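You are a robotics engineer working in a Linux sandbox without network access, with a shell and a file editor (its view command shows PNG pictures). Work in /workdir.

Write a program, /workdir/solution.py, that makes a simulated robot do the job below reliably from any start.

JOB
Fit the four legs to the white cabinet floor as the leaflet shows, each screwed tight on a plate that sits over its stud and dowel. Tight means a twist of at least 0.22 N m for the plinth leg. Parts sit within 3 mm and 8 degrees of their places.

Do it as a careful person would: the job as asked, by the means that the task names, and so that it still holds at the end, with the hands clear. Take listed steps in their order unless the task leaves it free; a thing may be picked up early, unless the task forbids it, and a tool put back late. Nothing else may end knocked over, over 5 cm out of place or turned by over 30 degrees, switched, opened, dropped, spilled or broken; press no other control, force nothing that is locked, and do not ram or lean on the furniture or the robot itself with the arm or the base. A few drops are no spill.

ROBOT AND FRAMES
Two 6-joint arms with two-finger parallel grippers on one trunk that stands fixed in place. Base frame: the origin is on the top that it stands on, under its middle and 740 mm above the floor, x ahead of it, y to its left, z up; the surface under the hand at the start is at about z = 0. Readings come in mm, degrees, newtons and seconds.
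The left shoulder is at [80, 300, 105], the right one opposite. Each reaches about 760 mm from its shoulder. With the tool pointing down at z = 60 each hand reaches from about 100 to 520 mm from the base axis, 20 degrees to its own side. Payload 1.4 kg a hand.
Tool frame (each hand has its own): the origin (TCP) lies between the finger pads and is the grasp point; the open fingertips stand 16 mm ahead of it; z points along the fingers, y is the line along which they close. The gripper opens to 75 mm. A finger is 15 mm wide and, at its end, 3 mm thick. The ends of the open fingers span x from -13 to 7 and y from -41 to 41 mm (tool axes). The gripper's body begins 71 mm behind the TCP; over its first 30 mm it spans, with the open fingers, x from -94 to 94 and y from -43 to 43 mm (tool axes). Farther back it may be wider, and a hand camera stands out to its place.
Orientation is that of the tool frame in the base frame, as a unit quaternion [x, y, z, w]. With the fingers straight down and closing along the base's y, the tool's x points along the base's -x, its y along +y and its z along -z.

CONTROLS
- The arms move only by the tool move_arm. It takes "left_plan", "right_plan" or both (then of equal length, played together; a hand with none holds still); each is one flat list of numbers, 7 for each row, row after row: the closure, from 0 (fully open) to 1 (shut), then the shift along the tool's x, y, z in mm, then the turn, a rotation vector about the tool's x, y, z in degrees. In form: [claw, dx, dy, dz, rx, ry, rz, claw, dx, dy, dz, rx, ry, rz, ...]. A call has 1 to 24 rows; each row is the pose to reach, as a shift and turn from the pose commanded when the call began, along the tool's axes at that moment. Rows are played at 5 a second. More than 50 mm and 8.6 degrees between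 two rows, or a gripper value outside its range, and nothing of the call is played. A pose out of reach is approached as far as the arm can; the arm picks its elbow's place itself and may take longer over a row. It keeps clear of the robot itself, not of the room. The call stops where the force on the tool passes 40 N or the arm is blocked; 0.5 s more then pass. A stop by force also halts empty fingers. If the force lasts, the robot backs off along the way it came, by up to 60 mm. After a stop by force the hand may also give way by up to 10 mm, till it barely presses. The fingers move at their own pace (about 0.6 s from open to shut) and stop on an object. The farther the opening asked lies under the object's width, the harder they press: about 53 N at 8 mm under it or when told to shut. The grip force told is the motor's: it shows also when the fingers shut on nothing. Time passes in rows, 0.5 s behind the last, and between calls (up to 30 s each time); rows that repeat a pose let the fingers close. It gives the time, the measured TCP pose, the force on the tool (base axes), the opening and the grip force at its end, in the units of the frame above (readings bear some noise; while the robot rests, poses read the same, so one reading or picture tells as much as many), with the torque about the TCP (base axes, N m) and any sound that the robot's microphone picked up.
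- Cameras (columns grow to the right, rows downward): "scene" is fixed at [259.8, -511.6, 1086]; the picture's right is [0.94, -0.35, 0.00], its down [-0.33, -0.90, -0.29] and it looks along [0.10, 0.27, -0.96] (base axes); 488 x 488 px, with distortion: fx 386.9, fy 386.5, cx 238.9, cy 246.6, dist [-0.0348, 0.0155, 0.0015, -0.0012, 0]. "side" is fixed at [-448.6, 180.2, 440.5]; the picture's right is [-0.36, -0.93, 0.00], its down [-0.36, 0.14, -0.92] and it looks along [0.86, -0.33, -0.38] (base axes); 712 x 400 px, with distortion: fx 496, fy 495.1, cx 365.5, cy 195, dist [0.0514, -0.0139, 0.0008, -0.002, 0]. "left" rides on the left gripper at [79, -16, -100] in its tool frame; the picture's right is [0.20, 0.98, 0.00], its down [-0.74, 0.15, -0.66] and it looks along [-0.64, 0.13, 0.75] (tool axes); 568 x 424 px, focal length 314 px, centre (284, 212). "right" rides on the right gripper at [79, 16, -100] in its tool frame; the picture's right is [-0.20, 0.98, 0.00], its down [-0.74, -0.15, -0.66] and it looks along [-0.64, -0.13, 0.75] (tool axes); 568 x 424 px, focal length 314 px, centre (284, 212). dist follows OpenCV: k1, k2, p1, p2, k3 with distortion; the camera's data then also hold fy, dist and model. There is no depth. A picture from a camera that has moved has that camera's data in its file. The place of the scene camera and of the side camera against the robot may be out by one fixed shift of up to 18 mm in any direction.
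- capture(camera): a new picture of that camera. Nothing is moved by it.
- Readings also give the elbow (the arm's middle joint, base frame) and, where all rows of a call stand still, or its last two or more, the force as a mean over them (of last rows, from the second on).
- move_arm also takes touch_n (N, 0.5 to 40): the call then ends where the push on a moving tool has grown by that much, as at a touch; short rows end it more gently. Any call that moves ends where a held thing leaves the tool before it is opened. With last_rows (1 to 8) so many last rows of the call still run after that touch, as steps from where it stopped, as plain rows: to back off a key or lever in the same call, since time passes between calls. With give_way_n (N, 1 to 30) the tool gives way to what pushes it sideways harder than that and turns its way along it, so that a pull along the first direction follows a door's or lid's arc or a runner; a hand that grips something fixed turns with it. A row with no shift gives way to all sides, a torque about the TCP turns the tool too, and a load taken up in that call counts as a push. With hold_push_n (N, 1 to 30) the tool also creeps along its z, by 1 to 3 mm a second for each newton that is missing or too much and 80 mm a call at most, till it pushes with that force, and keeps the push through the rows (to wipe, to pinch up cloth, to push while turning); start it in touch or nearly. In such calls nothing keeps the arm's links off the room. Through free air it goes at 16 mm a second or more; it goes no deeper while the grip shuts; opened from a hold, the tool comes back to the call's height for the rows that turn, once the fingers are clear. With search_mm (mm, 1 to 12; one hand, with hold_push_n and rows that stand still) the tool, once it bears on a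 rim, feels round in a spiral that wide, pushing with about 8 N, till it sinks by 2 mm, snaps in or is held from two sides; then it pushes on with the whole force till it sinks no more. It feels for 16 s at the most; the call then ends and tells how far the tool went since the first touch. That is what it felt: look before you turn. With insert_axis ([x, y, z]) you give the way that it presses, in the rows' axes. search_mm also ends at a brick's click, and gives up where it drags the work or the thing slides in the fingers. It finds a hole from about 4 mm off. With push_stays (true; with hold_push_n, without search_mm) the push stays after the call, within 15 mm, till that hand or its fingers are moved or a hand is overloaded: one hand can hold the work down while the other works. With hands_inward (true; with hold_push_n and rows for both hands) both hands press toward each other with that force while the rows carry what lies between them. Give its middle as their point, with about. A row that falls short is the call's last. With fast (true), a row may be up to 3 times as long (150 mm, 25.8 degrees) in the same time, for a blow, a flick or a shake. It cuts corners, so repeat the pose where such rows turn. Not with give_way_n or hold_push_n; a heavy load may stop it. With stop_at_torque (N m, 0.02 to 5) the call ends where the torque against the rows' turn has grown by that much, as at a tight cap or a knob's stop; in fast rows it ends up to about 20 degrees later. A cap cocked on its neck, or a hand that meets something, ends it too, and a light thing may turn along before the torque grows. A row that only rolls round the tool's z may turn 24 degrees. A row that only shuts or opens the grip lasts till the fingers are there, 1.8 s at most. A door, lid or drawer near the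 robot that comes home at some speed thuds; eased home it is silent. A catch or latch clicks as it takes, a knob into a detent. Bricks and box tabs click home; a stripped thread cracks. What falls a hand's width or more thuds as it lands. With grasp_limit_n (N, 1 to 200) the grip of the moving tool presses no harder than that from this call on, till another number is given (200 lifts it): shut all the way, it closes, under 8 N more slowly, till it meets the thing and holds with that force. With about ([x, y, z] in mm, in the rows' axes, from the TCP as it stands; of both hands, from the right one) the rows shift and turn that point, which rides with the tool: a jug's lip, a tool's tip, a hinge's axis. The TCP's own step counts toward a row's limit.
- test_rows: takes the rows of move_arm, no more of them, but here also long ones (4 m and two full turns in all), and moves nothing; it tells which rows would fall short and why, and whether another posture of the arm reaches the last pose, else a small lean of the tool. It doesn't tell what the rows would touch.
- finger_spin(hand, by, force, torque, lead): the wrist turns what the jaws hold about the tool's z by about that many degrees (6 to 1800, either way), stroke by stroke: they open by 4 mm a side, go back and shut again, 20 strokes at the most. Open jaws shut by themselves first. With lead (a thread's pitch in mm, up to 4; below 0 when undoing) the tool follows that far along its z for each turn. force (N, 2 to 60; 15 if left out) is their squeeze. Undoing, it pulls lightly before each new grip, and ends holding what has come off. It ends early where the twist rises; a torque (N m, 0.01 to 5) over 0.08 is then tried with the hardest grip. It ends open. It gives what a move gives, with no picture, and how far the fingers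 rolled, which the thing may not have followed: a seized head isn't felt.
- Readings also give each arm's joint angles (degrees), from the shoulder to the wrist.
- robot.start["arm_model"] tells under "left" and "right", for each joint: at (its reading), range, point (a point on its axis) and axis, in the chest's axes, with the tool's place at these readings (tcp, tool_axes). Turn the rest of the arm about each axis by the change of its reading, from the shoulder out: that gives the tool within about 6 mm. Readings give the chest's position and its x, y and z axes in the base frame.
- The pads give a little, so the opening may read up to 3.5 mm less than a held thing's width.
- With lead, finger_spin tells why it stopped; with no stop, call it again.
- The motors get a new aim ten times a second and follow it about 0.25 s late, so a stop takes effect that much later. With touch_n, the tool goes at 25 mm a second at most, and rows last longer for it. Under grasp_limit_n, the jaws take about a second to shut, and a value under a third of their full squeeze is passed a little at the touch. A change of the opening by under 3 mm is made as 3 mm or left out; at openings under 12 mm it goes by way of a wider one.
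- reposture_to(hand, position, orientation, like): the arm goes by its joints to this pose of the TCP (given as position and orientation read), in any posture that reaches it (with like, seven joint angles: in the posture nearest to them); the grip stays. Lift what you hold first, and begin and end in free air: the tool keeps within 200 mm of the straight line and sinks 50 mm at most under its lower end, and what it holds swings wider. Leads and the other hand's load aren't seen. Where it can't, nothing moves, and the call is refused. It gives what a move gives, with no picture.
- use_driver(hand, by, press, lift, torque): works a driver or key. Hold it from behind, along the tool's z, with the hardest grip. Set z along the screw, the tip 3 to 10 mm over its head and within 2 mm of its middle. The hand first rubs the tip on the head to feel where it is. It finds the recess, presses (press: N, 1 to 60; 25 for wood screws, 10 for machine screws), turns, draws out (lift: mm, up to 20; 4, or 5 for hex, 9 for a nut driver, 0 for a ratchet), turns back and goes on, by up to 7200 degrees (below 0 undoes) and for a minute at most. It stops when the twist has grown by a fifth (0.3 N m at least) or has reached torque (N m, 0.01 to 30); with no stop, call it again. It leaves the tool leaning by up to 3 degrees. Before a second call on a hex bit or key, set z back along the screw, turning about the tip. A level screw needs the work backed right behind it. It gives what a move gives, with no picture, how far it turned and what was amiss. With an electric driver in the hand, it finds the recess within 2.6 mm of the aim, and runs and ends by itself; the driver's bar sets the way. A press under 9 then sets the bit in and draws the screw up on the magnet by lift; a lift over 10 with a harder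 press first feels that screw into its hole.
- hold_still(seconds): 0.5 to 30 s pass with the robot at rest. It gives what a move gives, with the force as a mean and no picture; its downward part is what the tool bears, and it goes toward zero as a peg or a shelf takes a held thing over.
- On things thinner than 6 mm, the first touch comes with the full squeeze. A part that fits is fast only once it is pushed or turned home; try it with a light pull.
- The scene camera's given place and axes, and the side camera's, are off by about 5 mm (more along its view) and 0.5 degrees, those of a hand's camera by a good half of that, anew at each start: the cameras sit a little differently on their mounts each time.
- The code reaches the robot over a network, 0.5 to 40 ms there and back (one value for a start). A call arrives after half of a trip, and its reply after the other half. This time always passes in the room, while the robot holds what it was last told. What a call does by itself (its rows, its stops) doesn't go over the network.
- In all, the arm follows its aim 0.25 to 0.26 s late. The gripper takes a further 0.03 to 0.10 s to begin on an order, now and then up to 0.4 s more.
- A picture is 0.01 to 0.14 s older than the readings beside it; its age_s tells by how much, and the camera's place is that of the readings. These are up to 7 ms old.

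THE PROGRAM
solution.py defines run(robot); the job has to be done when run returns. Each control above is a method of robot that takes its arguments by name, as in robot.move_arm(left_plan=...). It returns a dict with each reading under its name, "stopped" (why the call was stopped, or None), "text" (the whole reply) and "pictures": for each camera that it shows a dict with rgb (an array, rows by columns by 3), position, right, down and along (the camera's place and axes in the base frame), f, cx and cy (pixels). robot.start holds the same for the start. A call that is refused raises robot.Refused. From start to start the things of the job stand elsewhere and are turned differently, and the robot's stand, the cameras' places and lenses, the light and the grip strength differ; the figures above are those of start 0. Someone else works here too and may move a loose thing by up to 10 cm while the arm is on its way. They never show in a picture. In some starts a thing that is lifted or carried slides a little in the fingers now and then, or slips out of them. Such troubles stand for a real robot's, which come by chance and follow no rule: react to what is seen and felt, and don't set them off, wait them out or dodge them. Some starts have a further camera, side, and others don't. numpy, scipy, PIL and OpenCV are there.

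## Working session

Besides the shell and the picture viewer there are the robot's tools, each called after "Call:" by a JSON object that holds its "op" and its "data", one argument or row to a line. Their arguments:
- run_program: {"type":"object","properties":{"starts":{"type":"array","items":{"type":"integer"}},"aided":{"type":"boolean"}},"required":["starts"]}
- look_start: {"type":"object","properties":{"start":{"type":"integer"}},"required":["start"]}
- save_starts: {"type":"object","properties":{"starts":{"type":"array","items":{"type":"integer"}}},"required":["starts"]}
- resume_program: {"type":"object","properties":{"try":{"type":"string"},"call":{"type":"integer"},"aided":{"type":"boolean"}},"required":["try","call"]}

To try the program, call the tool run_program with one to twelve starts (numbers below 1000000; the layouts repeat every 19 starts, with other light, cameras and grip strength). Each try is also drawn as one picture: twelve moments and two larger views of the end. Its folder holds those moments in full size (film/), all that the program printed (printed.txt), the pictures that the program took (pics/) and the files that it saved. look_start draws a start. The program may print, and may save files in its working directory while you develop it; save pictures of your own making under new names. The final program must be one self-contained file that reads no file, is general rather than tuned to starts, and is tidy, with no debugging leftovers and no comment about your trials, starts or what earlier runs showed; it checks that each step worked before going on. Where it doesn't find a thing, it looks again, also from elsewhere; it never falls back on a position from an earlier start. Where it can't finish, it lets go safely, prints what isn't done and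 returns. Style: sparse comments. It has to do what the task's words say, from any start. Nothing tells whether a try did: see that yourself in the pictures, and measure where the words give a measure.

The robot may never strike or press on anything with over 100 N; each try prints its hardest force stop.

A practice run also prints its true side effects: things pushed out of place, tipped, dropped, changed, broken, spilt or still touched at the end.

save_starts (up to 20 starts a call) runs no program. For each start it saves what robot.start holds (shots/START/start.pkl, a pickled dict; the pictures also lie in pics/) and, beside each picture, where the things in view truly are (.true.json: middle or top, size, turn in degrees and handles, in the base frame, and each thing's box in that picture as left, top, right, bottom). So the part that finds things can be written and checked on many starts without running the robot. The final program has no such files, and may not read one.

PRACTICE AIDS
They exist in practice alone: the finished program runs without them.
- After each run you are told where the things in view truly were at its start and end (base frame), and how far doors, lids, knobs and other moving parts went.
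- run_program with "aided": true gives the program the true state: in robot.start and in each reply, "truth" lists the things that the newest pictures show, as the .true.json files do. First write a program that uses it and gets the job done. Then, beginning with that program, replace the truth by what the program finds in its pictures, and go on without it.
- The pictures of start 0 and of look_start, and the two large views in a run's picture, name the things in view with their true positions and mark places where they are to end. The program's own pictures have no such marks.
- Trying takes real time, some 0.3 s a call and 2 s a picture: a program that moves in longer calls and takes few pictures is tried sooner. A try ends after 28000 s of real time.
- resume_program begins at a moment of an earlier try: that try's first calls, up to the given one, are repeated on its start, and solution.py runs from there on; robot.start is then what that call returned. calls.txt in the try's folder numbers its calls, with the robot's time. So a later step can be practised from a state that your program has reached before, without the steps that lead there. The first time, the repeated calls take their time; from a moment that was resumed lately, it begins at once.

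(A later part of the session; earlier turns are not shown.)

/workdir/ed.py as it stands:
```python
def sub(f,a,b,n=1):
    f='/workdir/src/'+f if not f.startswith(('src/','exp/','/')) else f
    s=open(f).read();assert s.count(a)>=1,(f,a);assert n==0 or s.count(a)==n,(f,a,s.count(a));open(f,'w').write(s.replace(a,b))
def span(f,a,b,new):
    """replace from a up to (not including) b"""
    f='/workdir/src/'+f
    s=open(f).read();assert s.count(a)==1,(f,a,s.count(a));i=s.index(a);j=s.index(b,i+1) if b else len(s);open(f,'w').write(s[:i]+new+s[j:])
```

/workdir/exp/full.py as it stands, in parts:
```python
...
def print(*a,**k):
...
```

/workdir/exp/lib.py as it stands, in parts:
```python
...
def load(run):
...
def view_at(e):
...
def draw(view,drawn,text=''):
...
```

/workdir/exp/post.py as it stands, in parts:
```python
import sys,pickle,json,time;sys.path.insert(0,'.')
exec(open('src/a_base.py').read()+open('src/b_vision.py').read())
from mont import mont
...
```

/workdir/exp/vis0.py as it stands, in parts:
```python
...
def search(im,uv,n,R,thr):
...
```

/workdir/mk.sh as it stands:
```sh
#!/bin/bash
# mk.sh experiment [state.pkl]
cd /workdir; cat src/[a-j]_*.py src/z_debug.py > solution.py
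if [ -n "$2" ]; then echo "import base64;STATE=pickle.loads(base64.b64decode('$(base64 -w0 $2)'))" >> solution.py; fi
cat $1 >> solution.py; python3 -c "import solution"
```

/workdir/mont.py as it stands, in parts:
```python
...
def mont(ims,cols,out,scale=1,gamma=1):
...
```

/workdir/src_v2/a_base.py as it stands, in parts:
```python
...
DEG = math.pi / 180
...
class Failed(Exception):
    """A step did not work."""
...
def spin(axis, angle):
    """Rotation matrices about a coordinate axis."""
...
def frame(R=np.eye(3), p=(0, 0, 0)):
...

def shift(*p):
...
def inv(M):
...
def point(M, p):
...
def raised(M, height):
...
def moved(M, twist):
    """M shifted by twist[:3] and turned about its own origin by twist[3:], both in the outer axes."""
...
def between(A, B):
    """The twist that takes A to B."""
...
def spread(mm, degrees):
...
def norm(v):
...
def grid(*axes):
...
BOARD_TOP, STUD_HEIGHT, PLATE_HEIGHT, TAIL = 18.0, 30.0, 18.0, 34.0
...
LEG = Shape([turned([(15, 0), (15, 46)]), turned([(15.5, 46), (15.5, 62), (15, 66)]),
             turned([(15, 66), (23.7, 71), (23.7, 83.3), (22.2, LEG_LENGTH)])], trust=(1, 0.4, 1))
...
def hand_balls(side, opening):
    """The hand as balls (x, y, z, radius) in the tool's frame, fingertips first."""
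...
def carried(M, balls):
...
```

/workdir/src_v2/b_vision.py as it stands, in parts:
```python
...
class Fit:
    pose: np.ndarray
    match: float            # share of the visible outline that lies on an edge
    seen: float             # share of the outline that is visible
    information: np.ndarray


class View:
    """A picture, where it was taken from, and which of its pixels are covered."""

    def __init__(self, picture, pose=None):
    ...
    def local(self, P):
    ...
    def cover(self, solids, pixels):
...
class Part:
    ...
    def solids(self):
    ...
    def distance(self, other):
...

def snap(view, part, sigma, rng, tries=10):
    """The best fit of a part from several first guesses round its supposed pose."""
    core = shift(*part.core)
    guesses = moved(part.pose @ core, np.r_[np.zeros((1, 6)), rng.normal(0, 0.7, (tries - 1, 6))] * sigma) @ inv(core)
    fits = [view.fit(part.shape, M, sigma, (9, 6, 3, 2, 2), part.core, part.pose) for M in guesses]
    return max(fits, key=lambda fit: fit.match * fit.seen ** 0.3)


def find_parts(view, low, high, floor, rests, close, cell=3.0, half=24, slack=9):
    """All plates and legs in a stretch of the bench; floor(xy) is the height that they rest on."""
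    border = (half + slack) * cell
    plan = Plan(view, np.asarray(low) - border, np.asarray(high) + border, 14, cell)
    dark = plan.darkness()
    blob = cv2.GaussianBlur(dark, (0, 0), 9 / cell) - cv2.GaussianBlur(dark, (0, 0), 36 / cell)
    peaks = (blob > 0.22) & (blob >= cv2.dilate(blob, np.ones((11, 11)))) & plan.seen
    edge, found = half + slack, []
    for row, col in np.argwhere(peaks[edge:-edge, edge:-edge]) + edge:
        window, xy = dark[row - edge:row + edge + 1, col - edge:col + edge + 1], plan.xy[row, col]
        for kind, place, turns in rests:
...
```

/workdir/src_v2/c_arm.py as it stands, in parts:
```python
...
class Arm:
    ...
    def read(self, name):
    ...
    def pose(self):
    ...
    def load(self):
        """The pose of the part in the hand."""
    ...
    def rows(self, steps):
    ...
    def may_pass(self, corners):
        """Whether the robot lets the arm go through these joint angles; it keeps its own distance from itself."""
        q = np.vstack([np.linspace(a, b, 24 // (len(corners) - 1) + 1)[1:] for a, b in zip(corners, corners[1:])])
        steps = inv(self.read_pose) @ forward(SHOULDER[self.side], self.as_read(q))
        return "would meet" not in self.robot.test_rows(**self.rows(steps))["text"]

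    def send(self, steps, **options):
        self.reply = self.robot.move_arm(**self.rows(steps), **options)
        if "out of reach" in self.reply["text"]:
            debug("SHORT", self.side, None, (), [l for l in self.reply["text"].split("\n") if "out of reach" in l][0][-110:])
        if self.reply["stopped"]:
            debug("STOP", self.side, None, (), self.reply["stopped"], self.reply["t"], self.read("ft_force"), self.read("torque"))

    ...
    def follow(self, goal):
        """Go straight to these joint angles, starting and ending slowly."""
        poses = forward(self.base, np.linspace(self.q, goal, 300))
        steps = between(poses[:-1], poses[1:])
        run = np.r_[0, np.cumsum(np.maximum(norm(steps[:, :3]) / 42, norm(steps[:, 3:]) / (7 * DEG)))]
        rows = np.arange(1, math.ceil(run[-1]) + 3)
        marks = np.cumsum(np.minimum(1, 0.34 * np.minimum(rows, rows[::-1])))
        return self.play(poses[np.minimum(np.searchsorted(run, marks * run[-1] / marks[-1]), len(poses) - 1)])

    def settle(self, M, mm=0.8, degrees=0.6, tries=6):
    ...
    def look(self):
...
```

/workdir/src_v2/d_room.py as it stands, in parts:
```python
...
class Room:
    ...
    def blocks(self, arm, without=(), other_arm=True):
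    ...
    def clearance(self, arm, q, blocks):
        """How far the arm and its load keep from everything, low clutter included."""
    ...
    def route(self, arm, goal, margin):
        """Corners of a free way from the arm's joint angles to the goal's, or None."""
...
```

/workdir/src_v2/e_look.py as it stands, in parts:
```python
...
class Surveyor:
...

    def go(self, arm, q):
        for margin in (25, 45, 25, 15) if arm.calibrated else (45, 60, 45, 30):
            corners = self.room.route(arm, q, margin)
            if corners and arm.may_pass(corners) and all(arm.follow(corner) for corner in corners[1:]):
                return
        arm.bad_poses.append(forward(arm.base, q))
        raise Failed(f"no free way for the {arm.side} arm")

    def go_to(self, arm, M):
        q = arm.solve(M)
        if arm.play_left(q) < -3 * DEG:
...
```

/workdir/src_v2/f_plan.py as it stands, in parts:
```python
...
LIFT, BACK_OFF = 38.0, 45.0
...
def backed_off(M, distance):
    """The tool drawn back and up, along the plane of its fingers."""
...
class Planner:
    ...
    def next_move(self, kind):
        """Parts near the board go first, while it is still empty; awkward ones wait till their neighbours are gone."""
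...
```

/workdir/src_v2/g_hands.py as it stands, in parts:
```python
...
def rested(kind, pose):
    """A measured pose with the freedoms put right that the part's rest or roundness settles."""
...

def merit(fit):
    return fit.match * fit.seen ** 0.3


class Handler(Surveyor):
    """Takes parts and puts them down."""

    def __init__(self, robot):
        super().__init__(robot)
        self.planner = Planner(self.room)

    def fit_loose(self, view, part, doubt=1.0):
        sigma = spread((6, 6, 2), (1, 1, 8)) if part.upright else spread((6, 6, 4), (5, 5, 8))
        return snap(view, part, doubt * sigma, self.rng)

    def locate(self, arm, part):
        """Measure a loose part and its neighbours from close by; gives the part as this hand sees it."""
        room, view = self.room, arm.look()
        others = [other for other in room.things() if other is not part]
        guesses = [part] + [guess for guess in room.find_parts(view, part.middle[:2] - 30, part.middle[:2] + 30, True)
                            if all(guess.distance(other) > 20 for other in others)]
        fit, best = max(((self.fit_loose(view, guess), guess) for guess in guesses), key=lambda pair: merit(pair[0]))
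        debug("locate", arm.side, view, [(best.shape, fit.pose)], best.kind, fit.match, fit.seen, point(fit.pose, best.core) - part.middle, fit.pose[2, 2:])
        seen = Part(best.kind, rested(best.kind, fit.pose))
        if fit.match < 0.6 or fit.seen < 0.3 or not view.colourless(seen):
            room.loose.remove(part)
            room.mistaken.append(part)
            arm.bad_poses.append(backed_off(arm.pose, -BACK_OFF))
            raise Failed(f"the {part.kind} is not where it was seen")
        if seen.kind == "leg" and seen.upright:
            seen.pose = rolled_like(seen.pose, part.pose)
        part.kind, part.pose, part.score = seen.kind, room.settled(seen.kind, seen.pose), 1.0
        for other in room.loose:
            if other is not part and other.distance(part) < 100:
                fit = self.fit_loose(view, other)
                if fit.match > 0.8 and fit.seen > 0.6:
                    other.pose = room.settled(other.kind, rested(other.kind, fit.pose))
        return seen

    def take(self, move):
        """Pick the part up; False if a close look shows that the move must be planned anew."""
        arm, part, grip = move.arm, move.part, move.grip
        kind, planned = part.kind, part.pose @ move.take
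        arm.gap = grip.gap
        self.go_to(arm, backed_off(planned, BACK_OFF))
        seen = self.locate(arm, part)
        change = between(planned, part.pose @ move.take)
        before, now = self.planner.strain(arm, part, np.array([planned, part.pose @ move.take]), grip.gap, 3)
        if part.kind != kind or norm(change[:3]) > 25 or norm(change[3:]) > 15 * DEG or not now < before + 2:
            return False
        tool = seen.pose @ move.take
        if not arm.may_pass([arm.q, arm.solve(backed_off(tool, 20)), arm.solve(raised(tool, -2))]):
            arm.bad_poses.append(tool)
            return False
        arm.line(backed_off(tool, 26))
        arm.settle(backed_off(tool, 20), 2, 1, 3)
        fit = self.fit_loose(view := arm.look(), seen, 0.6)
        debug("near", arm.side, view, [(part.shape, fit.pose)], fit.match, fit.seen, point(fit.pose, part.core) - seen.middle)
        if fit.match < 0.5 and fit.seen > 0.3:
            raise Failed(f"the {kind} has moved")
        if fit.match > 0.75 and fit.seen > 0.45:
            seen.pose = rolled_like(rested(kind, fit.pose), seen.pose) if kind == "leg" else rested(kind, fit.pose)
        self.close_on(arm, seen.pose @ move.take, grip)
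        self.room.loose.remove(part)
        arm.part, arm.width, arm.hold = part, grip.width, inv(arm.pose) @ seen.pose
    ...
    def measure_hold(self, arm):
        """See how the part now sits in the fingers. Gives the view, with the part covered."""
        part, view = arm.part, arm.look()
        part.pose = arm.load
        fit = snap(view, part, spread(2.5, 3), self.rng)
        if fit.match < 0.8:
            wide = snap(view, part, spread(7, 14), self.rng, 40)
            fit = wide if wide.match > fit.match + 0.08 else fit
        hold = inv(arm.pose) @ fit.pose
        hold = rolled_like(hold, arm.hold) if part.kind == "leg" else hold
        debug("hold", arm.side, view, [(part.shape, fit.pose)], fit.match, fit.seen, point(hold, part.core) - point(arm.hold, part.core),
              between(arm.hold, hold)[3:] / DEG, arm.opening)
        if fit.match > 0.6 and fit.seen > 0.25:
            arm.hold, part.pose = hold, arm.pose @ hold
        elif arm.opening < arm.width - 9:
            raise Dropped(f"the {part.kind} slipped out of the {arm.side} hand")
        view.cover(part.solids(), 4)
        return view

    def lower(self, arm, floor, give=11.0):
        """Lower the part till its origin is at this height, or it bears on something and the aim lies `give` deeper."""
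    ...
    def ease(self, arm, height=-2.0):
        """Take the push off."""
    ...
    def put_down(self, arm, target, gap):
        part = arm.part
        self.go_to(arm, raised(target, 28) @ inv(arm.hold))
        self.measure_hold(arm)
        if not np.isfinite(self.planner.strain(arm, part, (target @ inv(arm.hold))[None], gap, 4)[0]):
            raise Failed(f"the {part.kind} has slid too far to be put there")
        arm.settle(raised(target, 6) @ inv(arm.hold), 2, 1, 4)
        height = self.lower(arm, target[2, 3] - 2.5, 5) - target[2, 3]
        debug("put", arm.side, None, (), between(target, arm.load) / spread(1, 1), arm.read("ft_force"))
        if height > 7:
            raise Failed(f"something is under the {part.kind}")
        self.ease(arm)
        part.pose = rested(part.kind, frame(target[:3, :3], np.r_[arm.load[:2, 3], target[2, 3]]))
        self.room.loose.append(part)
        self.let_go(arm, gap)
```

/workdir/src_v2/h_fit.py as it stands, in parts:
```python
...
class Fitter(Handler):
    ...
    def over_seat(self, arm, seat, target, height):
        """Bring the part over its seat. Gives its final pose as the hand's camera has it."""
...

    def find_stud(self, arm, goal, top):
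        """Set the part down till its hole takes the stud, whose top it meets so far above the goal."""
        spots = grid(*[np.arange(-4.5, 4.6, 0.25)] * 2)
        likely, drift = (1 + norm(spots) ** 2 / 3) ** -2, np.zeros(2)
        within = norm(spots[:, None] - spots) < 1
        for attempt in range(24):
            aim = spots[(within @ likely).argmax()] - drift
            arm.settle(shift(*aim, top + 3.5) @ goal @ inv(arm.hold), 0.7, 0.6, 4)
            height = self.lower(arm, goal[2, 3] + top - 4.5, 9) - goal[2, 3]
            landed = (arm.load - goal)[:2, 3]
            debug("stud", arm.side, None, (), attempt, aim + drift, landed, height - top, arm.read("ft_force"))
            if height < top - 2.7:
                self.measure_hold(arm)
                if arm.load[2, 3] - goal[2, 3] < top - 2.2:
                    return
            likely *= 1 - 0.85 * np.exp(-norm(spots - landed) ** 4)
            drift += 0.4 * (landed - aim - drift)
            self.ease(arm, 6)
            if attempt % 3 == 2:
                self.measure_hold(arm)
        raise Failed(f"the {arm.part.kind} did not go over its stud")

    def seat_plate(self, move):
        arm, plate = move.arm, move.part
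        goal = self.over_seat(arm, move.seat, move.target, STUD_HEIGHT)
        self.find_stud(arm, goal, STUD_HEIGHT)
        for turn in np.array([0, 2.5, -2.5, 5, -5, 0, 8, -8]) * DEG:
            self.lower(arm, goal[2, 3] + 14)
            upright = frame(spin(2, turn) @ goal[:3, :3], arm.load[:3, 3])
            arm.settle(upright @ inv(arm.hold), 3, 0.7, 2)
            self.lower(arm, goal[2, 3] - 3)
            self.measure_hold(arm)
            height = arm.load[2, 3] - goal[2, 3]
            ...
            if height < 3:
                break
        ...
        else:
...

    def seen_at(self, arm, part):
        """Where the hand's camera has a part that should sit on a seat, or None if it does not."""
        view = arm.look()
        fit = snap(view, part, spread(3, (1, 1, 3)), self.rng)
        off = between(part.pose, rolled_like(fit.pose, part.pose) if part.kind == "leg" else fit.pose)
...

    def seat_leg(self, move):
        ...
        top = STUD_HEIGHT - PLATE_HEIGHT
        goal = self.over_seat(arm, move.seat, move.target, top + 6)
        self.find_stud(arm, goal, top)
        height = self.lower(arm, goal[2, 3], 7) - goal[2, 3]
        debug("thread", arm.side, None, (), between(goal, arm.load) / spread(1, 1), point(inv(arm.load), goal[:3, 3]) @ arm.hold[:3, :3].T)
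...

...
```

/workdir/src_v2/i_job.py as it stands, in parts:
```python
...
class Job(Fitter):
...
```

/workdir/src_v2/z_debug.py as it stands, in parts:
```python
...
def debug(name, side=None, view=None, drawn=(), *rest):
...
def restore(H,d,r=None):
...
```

View /workdir/v/a.png

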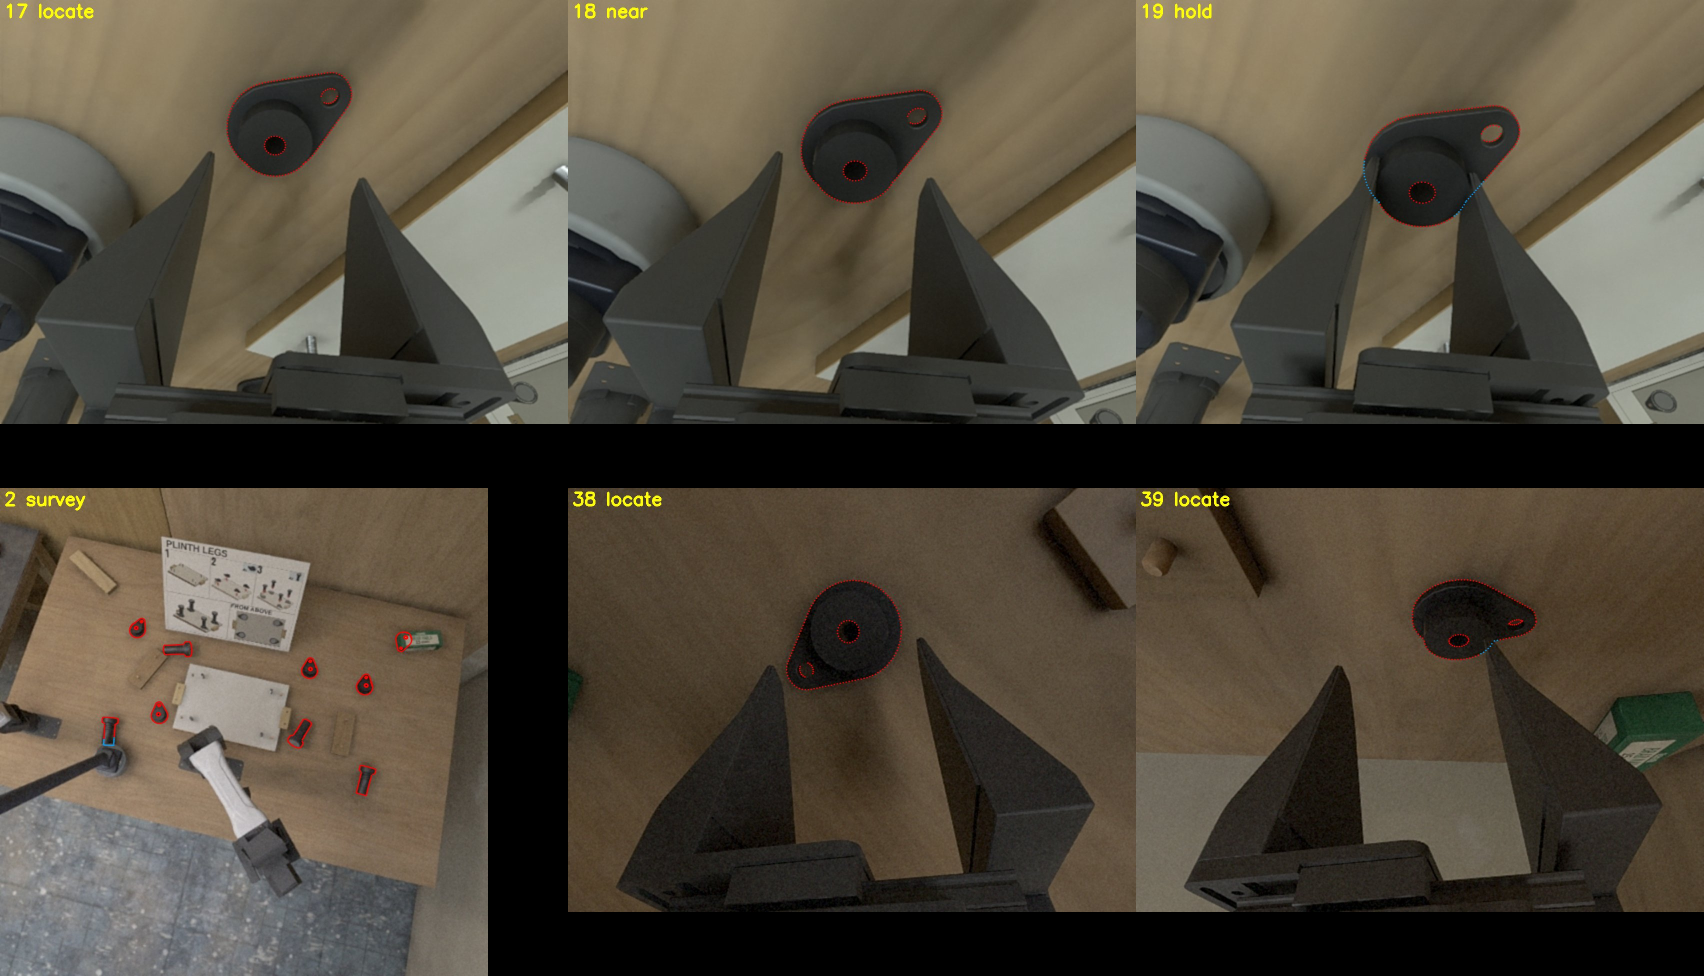

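```bash
cd /workdir && python3 - <<'E'
from ed import *
sub('c_arm.py','''self.reply["stopped"], self.reply["t"], self.read("ft_force"), self.read("torque"))''','''self.reply["stopped"].replace("the commanded pose is now the measured one", "").replace("(the readings are from after the stop)", ""), self.reply["t"], self.read("ft_force"), self.read("torque"), "q", (self.q / DEG).round(1), self.pose[:3, 3].round())''')
sub('c_arm.py','''        return "would meet" not in self.robot.test_rows(**self.rows(steps))["text"]''','''        text = self.robot.test_rows(**self.rows(steps))["text"]
        if "would meet" in text: debug("MEET", self.side, None, (), text[text.index("would meet") - 60:][:170].replace("\\n", " "), (corners[0] / DEG).round(), (corners[-1] / DEG).round())
        return "would meet" not in text''')
E
cat > exp/e9.py <<'E'

def run(robot):
    J=Job(robot);restore(J,STATE)
    m=J.next_move('plate');arm=m.arm;arm.gap=m.grip.gap
    J.go_to(arm,backed_off(m.part.pose@m.take,BACK_OFF))
    print(open('log.txt').read(),arm.q/DEG);print(carried(arm.pose,hand_balls(arm.side,62)[-14:]).round())
    robot.capture(camera='scene');robot.capture(camera='right')
E
./mk.sh exp/e9.py runs/024_start14/s0205.pkl; grep -E " 20[4-9]\.. s" runs/024_start14/calls.txt; python3 -c "
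import json
for t in json.load(open('shots/14/pics/000_scene.true.json'))['things']: print(t['name'],t['centre'],t['size'])" | tail -5
```

```text
179 204.0 s move_arm
180 205.0 s hold_still
181 205.1 s capture
182 205.3 s test_rows
183 208.8 s move_arm
184 208.8 s test_rows
plinth leg [221.0, -552.0, 20.0] [48.0, 48.0, 85.0]
leaflet [575.0, -247.0, 133.0] [420.0, 193.0, 265.0]
pine offcut [620.0, 260.0, 10.0] [200.0, 45.0, 20.0]
leg stand [321.0, -21.0, 13.0] [56.0, 140.0, 26.0]
leg stand [250.0, -685.0, 13.0] [56.0, 140.0, 26.0]
```

Call:
{"op": "resume_program", "data": {
  "try": "runs/024_start14",
  "call": 181
}}

```text
start 14: the program ran to its end; ended at 208 s after 4 calls; force stops 0; side effects: none; picture: runs/025_start14/film.png
truly, at the start (base frame, mm): leg plate middle [185.0, -97.0, 9.0], turned 19.0 degrees; leg plate middle [456.0, 50.0, 9.0], turned -8.0 degrees; leg plate middle [432.0, -729.0, 9.0], turned -2.0 degrees; leg plate middle [446.0, -541.0, 9.0], turned 7.0 degrees; plinth leg middle [88.0, 39.0, 20.0], turned 113.0 degrees; plinth leg middle [402.0, -102.0, 20.0], turned 22.0 degrees; plinth leg middle [116.0, -773.0, 20.0], turned -112.0 degrees; plinth leg middle [221.0, -552.0, 20.0], turned -91.0 degrees; leaflet middle [575.0, -247.0, 133.0], turned -88.0 degrees; pine offcut middle [620.0, 260.0, 10.0], turned -121.0 degrees; leg stand middle [321.0, -21.0, 13.0], turned -114.0 degrees; leg stand middle [250.0, -685.0, 13.0], turned -90.0 degrees
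truly, at the end (base frame, mm): leg plate middle [183.0, -442.0, 27.0], turned -90.0 degrees; leg plate middle [430.0, -729.0, 9.0], turned -2.0 degrees; leg plate middle [326.0, -199.0, 27.0], turned 89.0 degrees; plinth leg middle [88.0, 39.0, 20.0], turned 113.0 degrees; plinth leg middle [402.0, -102.0, 20.0], turned 22.0 degrees; plinth leg middle [116.0, -773.0, 20.0], turned -112.0 degrees; plinth leg middle [221.0, -552.0, 20.0], turned -91.0 degrees; leg stand middle [250.0, -685.0, 13.0], turned -90.0 degrees; brad box middle [620.0, -880.0, 18.0], turned -73.0 degrees; top slat middle [260.0, 870.0, 8.0], turned 0.0 degrees
 MOVE right plate [ 416. -712.    9.] cost 6.7 tilt -30 h 15 seat 2 [ 176. -194.   18.] t 205.00
 [-37.14  57.08  40.3   75.23  29.94 -98.83]
[[ 504. -618.  116.   17.]
 [ 479. -605.  115.   17.]
 [ 455. -591.  113.   17.]
 [ 488. -643.  133.   17.]
 [ 464. -630.  132.   17.]
 [ 440. -616.  131.   17.]
 [ 472. -670.  152.   17.]
 [ 448. -656.  150.   17.]
 [ 424. -642.  149.   17.]
 [ 472. -613.  163.   36.]
 [ 481. -593.  200.   40.]
 [ 395. -707.  218.   19.]
 [ 416. -681.  211.   12.]
 [ 438. -657.  199.   14.]]
```

```bash
cd /workdir && cat > exp/t_stud.py <<'E'
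exec(open('/workdir/exp/lib.py').read())
import re
num=lambda s:[float(x) for x in re.findall(r'-?\d+\.?\d*',s)]
rows=[]
for d in sorted(sum([glob.glob(f'/workdir/runs/{r}_start*') for r in sys.argv[1:]],[])):
    L=pickle.load(open(d+'/log.pkl','rb'));tops=[];cam=None;n=0
    for l in open(d+'/log.txt'):
        w=l.split()
        if len(w)<3: continue
        if w[0]=='MOVE': kind=w[2];tops=[];n=0;tilt=float(re.search(r'tilt (-?\d+)',l).group(1))
        if w[1]=='board': cam=L[int(w[0])]['pose'];bm=float(w[3]);bs=float(w[4])
        if w[1]=='hold': part=L[int(w[0])]['drawn'][0];hm=float(w[3])
        if w[0]=='stud': v=num(l);n+=1;tops.append(v[5])
        if w[0] in('thread','dowel') and n:
            v=num(l);v=v[1:] if w[0]=='dowel' else v
            ray=part[:3,3]-cam[:3,3];u=ray[:2]/norm(ray[:2]);e=v[2]-(4.5 if kind=='leg' else 0)
            rows.append((kind=='leg',n,e,np.mean(tops[:-1]) if n>1 else np.nan,v[0]*u[0]+v[1]*u[1],v[1]*u[0]-v[0]*u[1],norm(ray[:2])/-ray[2],tilt,bm,bs,hm,int(d.split('start')[1])));n=0
R=np.array(rows)
for k in (0,1):
    X=R[(R[:,0]==k)&(np.abs(R[:,2])<4.6)];print('kind',k,len(X),'tries',np.bincount(X[:,1].astype(int)))
    print(' z err mean/sd',X[:,2].mean(),X[:,2].std(),'top',np.nanmean(X[:,3]),np.nanstd(X[:,3]),'top-e',np.nanmean(X[:,3]-X[:,2]),np.nanstd(X[:,3]-X[:,2]),'along',X[:,4].mean(),X[:,4].std(),'across',X[:,5].mean(),X[:,5].std(),'slope',X[:,6].mean())
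    print(' corr along~z',np.polyfit(X[:,2],X[:,4],1),np.corrcoef(X[:,2],X[:,4])[0,1])
print(R[(R[:,1]>3)|(np.abs(R[:,2])>2.4)])
E
python3 exp/t_stud.py 023 024
```

```text
kind 0 71 tries [ 0 60  8  1  1  1]
 z err mean/sd -0.9078873239436621 0.7996441382686967 top -1.2499242424242425 0.808778575794902 top-e -0.08083333333333331 0.24183823585866718 along 0.7086414492676083 0.8355850125381783 across 0.08593715310258039 0.8156318298569805 slope 0.5549165074135077
 corr along~z [-0.13  0.59] -0.12414333749590332
kind 1 73 tries [ 0 35 16  4  6  1  4  1  1  0  1  1  0  0  0  2  0  0  0  0  1]
 z err mean/sd 0.5097260273972603 1.0111000012907951 top 0.5493758409180847 1.0501453898371553 top-e -0.1527294222398101 0.565531693661571 along -0.6387623874748471 1.1505991487003109 across -0.2431359437240597 0.903824492513928 slope 0.5064536696135364
 corr along~z [-0.15 -0.56] -0.13094777363973586
[[  0.     3.     9.28   0.45   3.15   0.01   1.76  43.     0.74   0.57   0.77   0.  ]
 [  1.     7.     1.61   1.36  -1.39  -1.24   0.47   8.     0.84   0.37   0.95  13.  ]
 [  1.     6.     0.89  -0.14   0.16  -1.24   0.58  16.     0.99   0.06   0.86  13.  ]
 [  0.     4.    -1.56  -1.14   2.07  -1.32   0.49   0.     0.92   0.27   0.89  15.  ]
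 [  1.     4.    -1.34   0.14   0.14  -1.05   0.61  16.     0.99   0.14   0.83  15.  ]
 [  0.     5.    -2.39  -2.41   2.34  -0.26   0.65  10.     0.91   0.51   0.8    6.  ]
 [  1.     6.     1.54   1.47  -0.99  -0.35   0.49   8.     0.99   0.06   0.95   6.  ]
 [  1.    15.     1.     1.05  -0.35  -2.15   0.47   8.     1.     0.04   0.93   9.  ]
 [  0.     1.    -3.17    nan   0.59  -0.47   0.45   0.     0.85   0.45   0.83   1.  ]
 [  1.     8.     3.41   3.22  -2.25  -0.19   0.39   0.     0.85   0.05   0.85  11.  ]
 [  1.    15.     3.48   3.08  -2.92  -0.18   0.39   0.     0.85   0.05   0.88  11.  ]
 [  1.     4.     0.55   0.7   -1.3   -1.23   0.49   8.     0.82   0.27   0.96  11.  ]
 [  1.     5.     0.36  -0.08  -2.44  -0.26   0.5    8.     0.92   0.05   0.84  12.  ]
 [  0.     1.    -3.13    nan  -0.33   0.07   0.32 -10.     0.84   0.37   0.88  14.  ]
 [  1.     3.     4.95  -2.53  -2.1    1.57   0.37   0.     0.92   0.09   0.91  14.  ]
 [  1.     1.    -4.62    nan   0.99   1.57   0.39   0.     0.9    0.48   0.91  14.  ]
 [  1.     4.     0.91   0.66  -0.43  -0.23   0.48   8.     0.9    0.55   0.87  16.  ]
 [  1.    10.    -0.53  -0.67  -2.25  -1.58   0.58  16.     0.94   0.31   0.96  16.  ]
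 [  1.     4.    -1.19   0.51  -1.    -1.58   0.58  16.     0.99   0.11   0.91  17.  ]
 [  1.    11.     1.28   1.19  -0.86  -1.54   0.48   8.     1.     0.12   0.92   2.  ]
 [  0.     1.    26.26    nan   1.96  -1.88   0.61   0.     0.85   0.31   0.84   3.  ]
 [  1.     6.    -0.52  -0.81  -2.99   0.23   0.47   8.     0.84   0.45   0.82   3.  ]
 [  1.    20.     2.27   1.42  -1.51   0.26   0.47   8.     0.99   0.12   0.94   4.  ]
 [  0.     2.    -2.54  -2.37   1.01  -1.01   0.46   0.     0.89   0.36   0.87   7.  ]
 [  1.     4.     0.57   0.82  -1.23  -0.86   0.38   0.     0.93   0.32   0.88   7.  ]
 [  1.     4.     0.79   0.92   0.15   0.71   0.56  16.     0.84   0.22   0.96   8.  ]
 [  1.     6.     1.08   0.52  -1.42  -0.04   0.56  16.     0.94   0.25   0.96   8.  ]]
```

```bash
cd /workdir && python3 - <<'E'
from ed import *
span('e_look.py','    def go(self, arm, q):','        arm.bad_poses.append(forward','''    def go(self, arm, q):
        """The soft arm arrives low, so where there is little room it makes for a place above its goal first."""
        above = q - np.array([0, 4, 0, 0, 0, 0]) * DEG
        room_there, room_above = self.room.clearance(arm, np.array([q, above]), self.room.blocks(arm))
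        ends = [above, q] if room_there < min(room_above, 45) else [q]
        for margin in (25, 45, 25, 15) if arm.calibrated else (45, 60, 45, 30):
            corners = self.room.route(arm, ends[0], margin)
            if corners and arm.may_pass(corners + ends[1:]) and all(map(arm.follow, corners[1:] + ends[1:])):
                return
''')
sub('c_arm.py','''        run = np.r_[0, np.cumsum(np.maximum(norm(steps[:, :3]) / 42, norm(steps[:, 3:]) / (7 * DEG)))]''','''        pace = 25 if self.part else 42
        run = np.r_[0, np.cumsum(np.maximum(norm(steps[:, :3]) / pace, norm(steps[:, 3:]) / (7 * DEG)))]''')
span('h_fit.py','    def find_stud','            self.lower(arm, goal[2, 3] - 3)','''    def land(self, arm, tip, aside, start, end):
        """Lower the part beside a pose from one height over it towards another; gives the height that it gets to."""
        arm.settle(shift(*aside, start) @ tip @ inv(arm.hold), 0.7, 0.6, 4)
        return self.lower(arm, tip[2, 3] + end, 9) - tip[2, 3]

    def find_stud(self, arm, goal, top):
        """Feel for the stud's top, so far above the goal, and set the part down till its hole takes the stud.
        Gives the goal at the height that was felt."""
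        error = self.land(arm, raised(goal, top), 7 * arm.pose[:2, 1], 8, -9)
        debug("felt", arm.side, None, (), error, arm.read("ft_force"))
        if abs(error) > 7:
            raise Failed("the stud was not felt where it should be")
        tip = raised(goal, top + error)
        spots = grid(*[np.arange(-4.5, 4.6, 0.25)] * 2)
        likely, drift = (1 + norm(spots) ** 2 / 3) ** -2, np.zeros(2)
        within = norm(spots[:, None] - spots) < 1
        for attempt in range(30):
            self.ease(arm, 6)
            if attempt % 3 == 0:
                self.measure_hold(arm)
            aim = spots[(within @ likely).argmax()] - drift
            height = self.land(arm, tip, aim, 3.5, -5.5)
            landed = (arm.load - tip)[:2, 3]
            debug("stud", arm.side, None, (), attempt, aim + drift, landed, height, arm.read("ft_force"))
            if height < -3.5:
                self.measure_hold(arm)
                if arm.load[2, 3] - tip[2, 3] < -3:
                    return raised(goal, error)
            likely *= 1 - 0.85 * np.exp(-norm(spots - landed) ** 4)
            drift += 0.4 * (landed - aim - drift)
        raise Failed(f"the {arm.part.kind} did not go over its stud")

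    def seat_plate(self, move):
        arm, plate = move.arm, move.part
        goal = self.find_stud(arm, self.over_seat(arm, move.seat, move.target, STUD_HEIGHT), STUD_HEIGHT)
        for turn in np.array([0, 2.5, -2.5, 5, -5, 0, 8, -8]) * DEG:
            self.lower(arm, goal[2, 3] + 14)
            self.ease(arm, 0)
            upright = frame(spin(2, turn) @ goal[:3, :3], arm.load[:3, 3])
            arm.settle(upright @ inv(arm.hold), 3, 0.7, 2)
''')
sub('h_fit.py','''        goal = self.over_seat(arm, move.seat, move.target, top + 6)
        self.find_stud(arm, goal, top)
''','''        goal = self.find_stud(arm, self.over_seat(arm, move.seat, move.target, top + 6), top)
''')
sub('g_hands.py','''        seen = self.locate(arm, part)
''','''        debug("arrive", arm.side, None, (), between(backed_off(planned, BACK_OFF), arm.pose) / spread(1, 1))
        seen = self.locate(arm, part)
''')
E
grep -h " check" runs/02[34]*/log.txt | tr -d '[]' | awk '{print $4,$5,$6,$7,$8,$9,$10,$11}' | python3 -c "
import sys,numpy as np
X=np.loadtxt(sys.stdin);np.set_printoptions(precision=2,suppress=True);print(len(X));print(np.percentile(X,[0,2,50,98,100],axis=0))"
grep -h " locate" runs/02[34]*/log.txt | awk '{print $4,$5,$6}' | sort -k2 -n | head -24 | tr '\n' ';'; echo; grep -h " hold" runs/02[34]*/log.txt | awk '{print $4,$5}' | sort -n | head -30 | tr '\n' ';'; echo; grep -h " near" runs/02[34]*/log.txt | awk '{print $4,$5}' | sort -n | head -20 | tr '\n' ';'; echo;  grep -h "^ put" runs/02[34]*/log.txt | tr -d '[]' | awk '{print $3,$4,$5,$6,$7,$11}' | python3 -c "
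import sys,numpy as np
X=np.loadtxt(sys.stdin);np.set_printoptions(precision=2,suppress=True);print(len(X));print(np.percentile(X,[0,2,50,98,100],axis=0))"; grep -h "^ grip" runs/02[34]*/log.txt | awk '{printf "%d\n", $3}' | sort -n | uniq -c | tr '\n' ';'
```

```text
144
[[ 0.79  0.89 -2.12 -2.6  -4.39 -1.16 -0.87 -1.36]
 [ 0.8   0.98 -1.59 -1.92 -2.21 -0.73 -0.48 -1.14]
 [ 0.9   1.   -0.04 -0.08 -0.02  0.11  0.05  0.  ]
 [ 0.96  1.    1.2   1.59  1.61  0.81  0.57  1.07]
 [ 0.97  1.    2.39  2.24  2.24  1.1   0.92  1.95]]
plate 0.00 1.00;plate 0.00 1.00;leg 0.02 1.00;plate 0.05 1.00;leg 0.56 1.00;leg 0.62 0.69;leg 0.62 1.00;leg 0.66 1.00;leg 0.67 0.67;leg 0.72 1.00;leg 0.75 1.00;leg 0.76 1.00;leg 0.77 1.00;leg 0.78 0.58;leg 0.78 1.00;leg 0.79 0.92;leg 0.79 1.00;leg 0.80 0.66;leg 0.80 0.91;leg 0.80 1.00;leg 0.80 1.00;leg 0.81 1.00;leg 0.82 1.00;leg 0.83 0.72;
0.37 0.78;0.67 0.61;0.69 0.62;0.74 0.77;0.75 0.68;0.76 0.82;0.77 0.77;0.77 0.80;0.77 0.80;0.78 0.63;0.78 0.67;0.79 0.69;0.80 0.68;0.80 0.80;0.80 0.81;0.80 0.82;0.80 0.82;0.81 0.68;0.81 0.71;0.81 0.74;0.81 0.74;0.81 0.76;0.81 0.79;0.81 0.82;0.81 0.83;0.82 0.65;0.82 0.66;0.82 0.68;0.82 0.72;0.82 0.73;
0.59 1.00;0.66 1.00;0.70 0.75;0.72 0.71;0.76 0.85;0.76 1.00;0.76 1.00;0.76 1.00;0.78 0.77;0.78 1.00;0.79 0.78;0.79 0.81;0.79 1.00;0.79 1.00;0.79 1.00;0.80 1.00;0.81 0.82;0.81 1.00;0.82 0.77;0.82 0.83;
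107
[[-1.3  -7.27 -4.08 -2.13 -1.92 -0.4 ]
 [-1.04 -5.96 -3.24 -1.67 -1.79 -0.2 ]
 [ 2.09 -0.12  0.19 -0.08 -0.57  3.1 ]
 [ 7.02  5.12  3.24  1.46  0.41  7.29]
 [ 9.02  6.23  5.66  1.84  0.55 10.3 ]]
      1 0;      1 28;      7 29;      1 30;      6 35;     17 36;     24 37;     30 38;    112 46;     62 47;      2 48;      5 49;
```

```bash
cd /workdir && python3 - <<'E'
import cv2,glob
from mont import mont
ims=[]
for d in sorted(glob.glob('runs/02[34]_*')):
    for l in open(d+'/log.txt'):
        w=l.split()
        if len(w)>4 and ((w[1]=='locate' and .1<float(w[4])<.7) or (w[1]=='near' and float(w[3])<.67) or (w[1]=='hold' and .4<float(w[3])<.68)):
            print(d,l[:60].strip());ims.append(cv2.imread(f'{d}/d{int(w[0]):03d}.jpg')[:620])
mont(ims,3,'v/a.png',0.5)
E
```

```text
runs/023_start6 76 locate left leg 0.67 0.67 [-0.54 -5.05  5.76] [0.32 5.76]
runs/023_start9 124 near right 0.66 1.00 [ 3.63 -0.11 -4.21]
runs/024_start14 93 locate right leg 0.62 0.69 [-10.41  -7.77   7.72] [ 0.12
runs/024_start17 93 locate right leg 0.66 1.00 [-5.7  -0.16 -7.52] [0.16 5.99
runs/024_start3 99 hold left 0.67 0.61 [ 1.1   0.15 -1.24] [0.14 0.04 0.32]
runs/024_start3 100 locate left leg 0.56 1.00 [-3.92  5.92  0.76] [ 0.15 32.
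runs/024_start7 89 locate left leg 0.62 1.00 [-2.75  0.07 -0.46] [ 1.   17.5
runs/024_start7 90 near left 0.59 1.00 [ 0.84 -0.14 -0.11]
```

View /workdir/v/a.png

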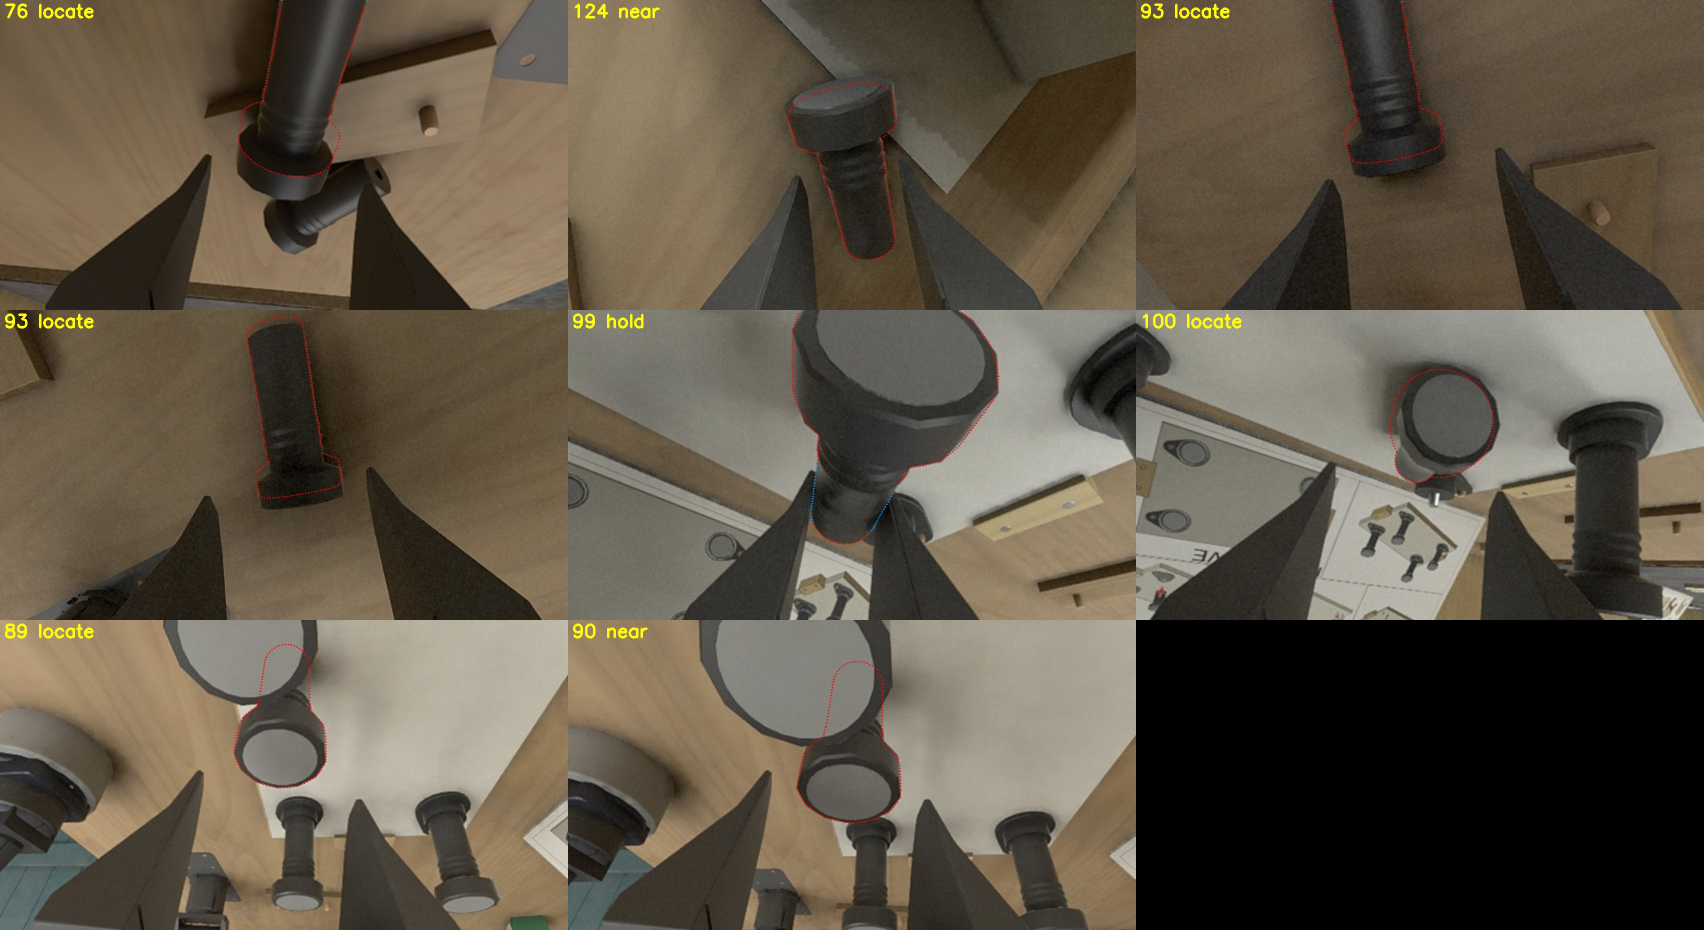

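```bash
cd /workdir && python3 - <<'E'
from ed import *
span('b_vision.py','def snap(view','\n\ndef find_parts','''def snap(view, part, sigma, rng, tries=10):
    """The best fit of a part from several first guesses round its supposed pose."""
    core = shift(*part.core)
    guesses = moved(part.pose @ core, np.r_[np.zeros((1, 6)), rng.normal(0, 0.7, (tries - 1, 6))] * sigma) @ inv(core)
    fits = [view.fit(part.shape, M, sigma, (9, 6, 3, 2, 2), part.core, part.pose) for M in guesses]
    return max(fits, key=lambda fit: fit.merit)


def snap_or_search(view, part, sigma, wide, rng):
    """Fit a part near its supposed pose, and farther afield if that goes badly."""
    fit = snap(view, part, sigma, rng)
    if fit.match < 0.8:
        other = snap(view, part, wide, rng, 40)
        fit = other if other.merit > fit.merit + 0.06 else fit
    return fit
''')
sub('b_vision.py','''    information: np.ndarray
''','''    information: np.ndarray

    @property
    def merit(self):
        return self.match * self.seen ** 0.3
''')
span('g_hands.py','def merit(fit)','class Handler','')
sub('g_hands.py','key=lambda pair: merit(pair[0])','key=lambda pair: pair[0].merit')
sub('g_hands.py','''        return snap(view, part, doubt * sigma, self.rng)
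''','''        return snap_or_search(view, part, doubt * sigma, 2 * sigma, self.rng)

    def look_at(self, arm, part):
        """A view with those fitted legs covered that stand nearer than the part."""
        view = arm.look()
        depth = view.local(part.middle)[2]
        view.cover([P for leg in self.room.fitted["leg"].values() for P in leg.solids()
                    if view.local(leg.middle)[2] < depth and leg.distance(part) > 20], 5)
        return view
''')
sub('g_hands.py','room, view = self.room, arm.look()','room, view = self.room, self.look_at(arm, part)')
sub('g_hands.py','view := arm.look(), seen','view := self.look_at(arm, seen), seen')
span('g_hands.py','        part, view = arm.part, arm.look()','        hold = inv(arm.pose) @ fit.pose','''        part = arm.part
        part.pose = arm.load
        view = self.look_at(arm, part)
        fit = snap_or_search(view, part, spread(2.5, 3), spread(7, 14), self.rng)
''')
sub('h_fit.py','''        view = arm.look()
        fit = snap''','''        view = self.look_at(arm, part)
        fit = snap''')
E
cat > exp/t_loc2.py <<'E'
exec(open('/workdir/exp/lib.py').read())
H=Handler.__new__(Handler);H.rng=np.random.default_rng(0);ims=[]
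for run,i in (('023_start6',76),('023_start9',124),('024_start14',93),('024_start17',93),('024_start3',100)):
    e=load(run)[i];v=view_at(e);p=Part('leg',rested('leg',e['drawn'][0]))
    out=[]
    for k in range(4):
        t=time.time();f=H.fit_loose(v,p);out.append(round(f.match,2))
    print(run,out,point(f.pose,p.core),p.middle,time.time()-t);ims.append(draw(v,[(LEG,f.pose)])[:620])
mont(ims,3,'/workdir/v/a.png',.4)
E
python3 exp/t_loc2.py
```

```text
023_start6 [0.87, 0.9, 0.88, 0.86] [180.9  392.88  24.14] [179.13 380.27  19.32] 0.10367369651794434
023_start9 [0.71, 0.71, 0.71, 0.71] [ 535.11 -251.88   15.28] [ 535.42 -252.16   15.28] 0.5151793956756592
024_start14 [0.89, 0.87, 0.87, 0.88] [ 107.31 -764.12   29.86] [ 100.77 -764.22   28.01] 0.1009829044342041
024_start17 [0.93, 0.92, 0.92, 0.91] [ 118.31 -497.65   18.68] [ 122.78 -498.18   12.78] 0.10141968727111816
024_start3 [0.78, 0.78, 0.78, 0.78] [291.84 351.16  37.32] [291.85 349.25  39.06] 0.46912479400634766
```

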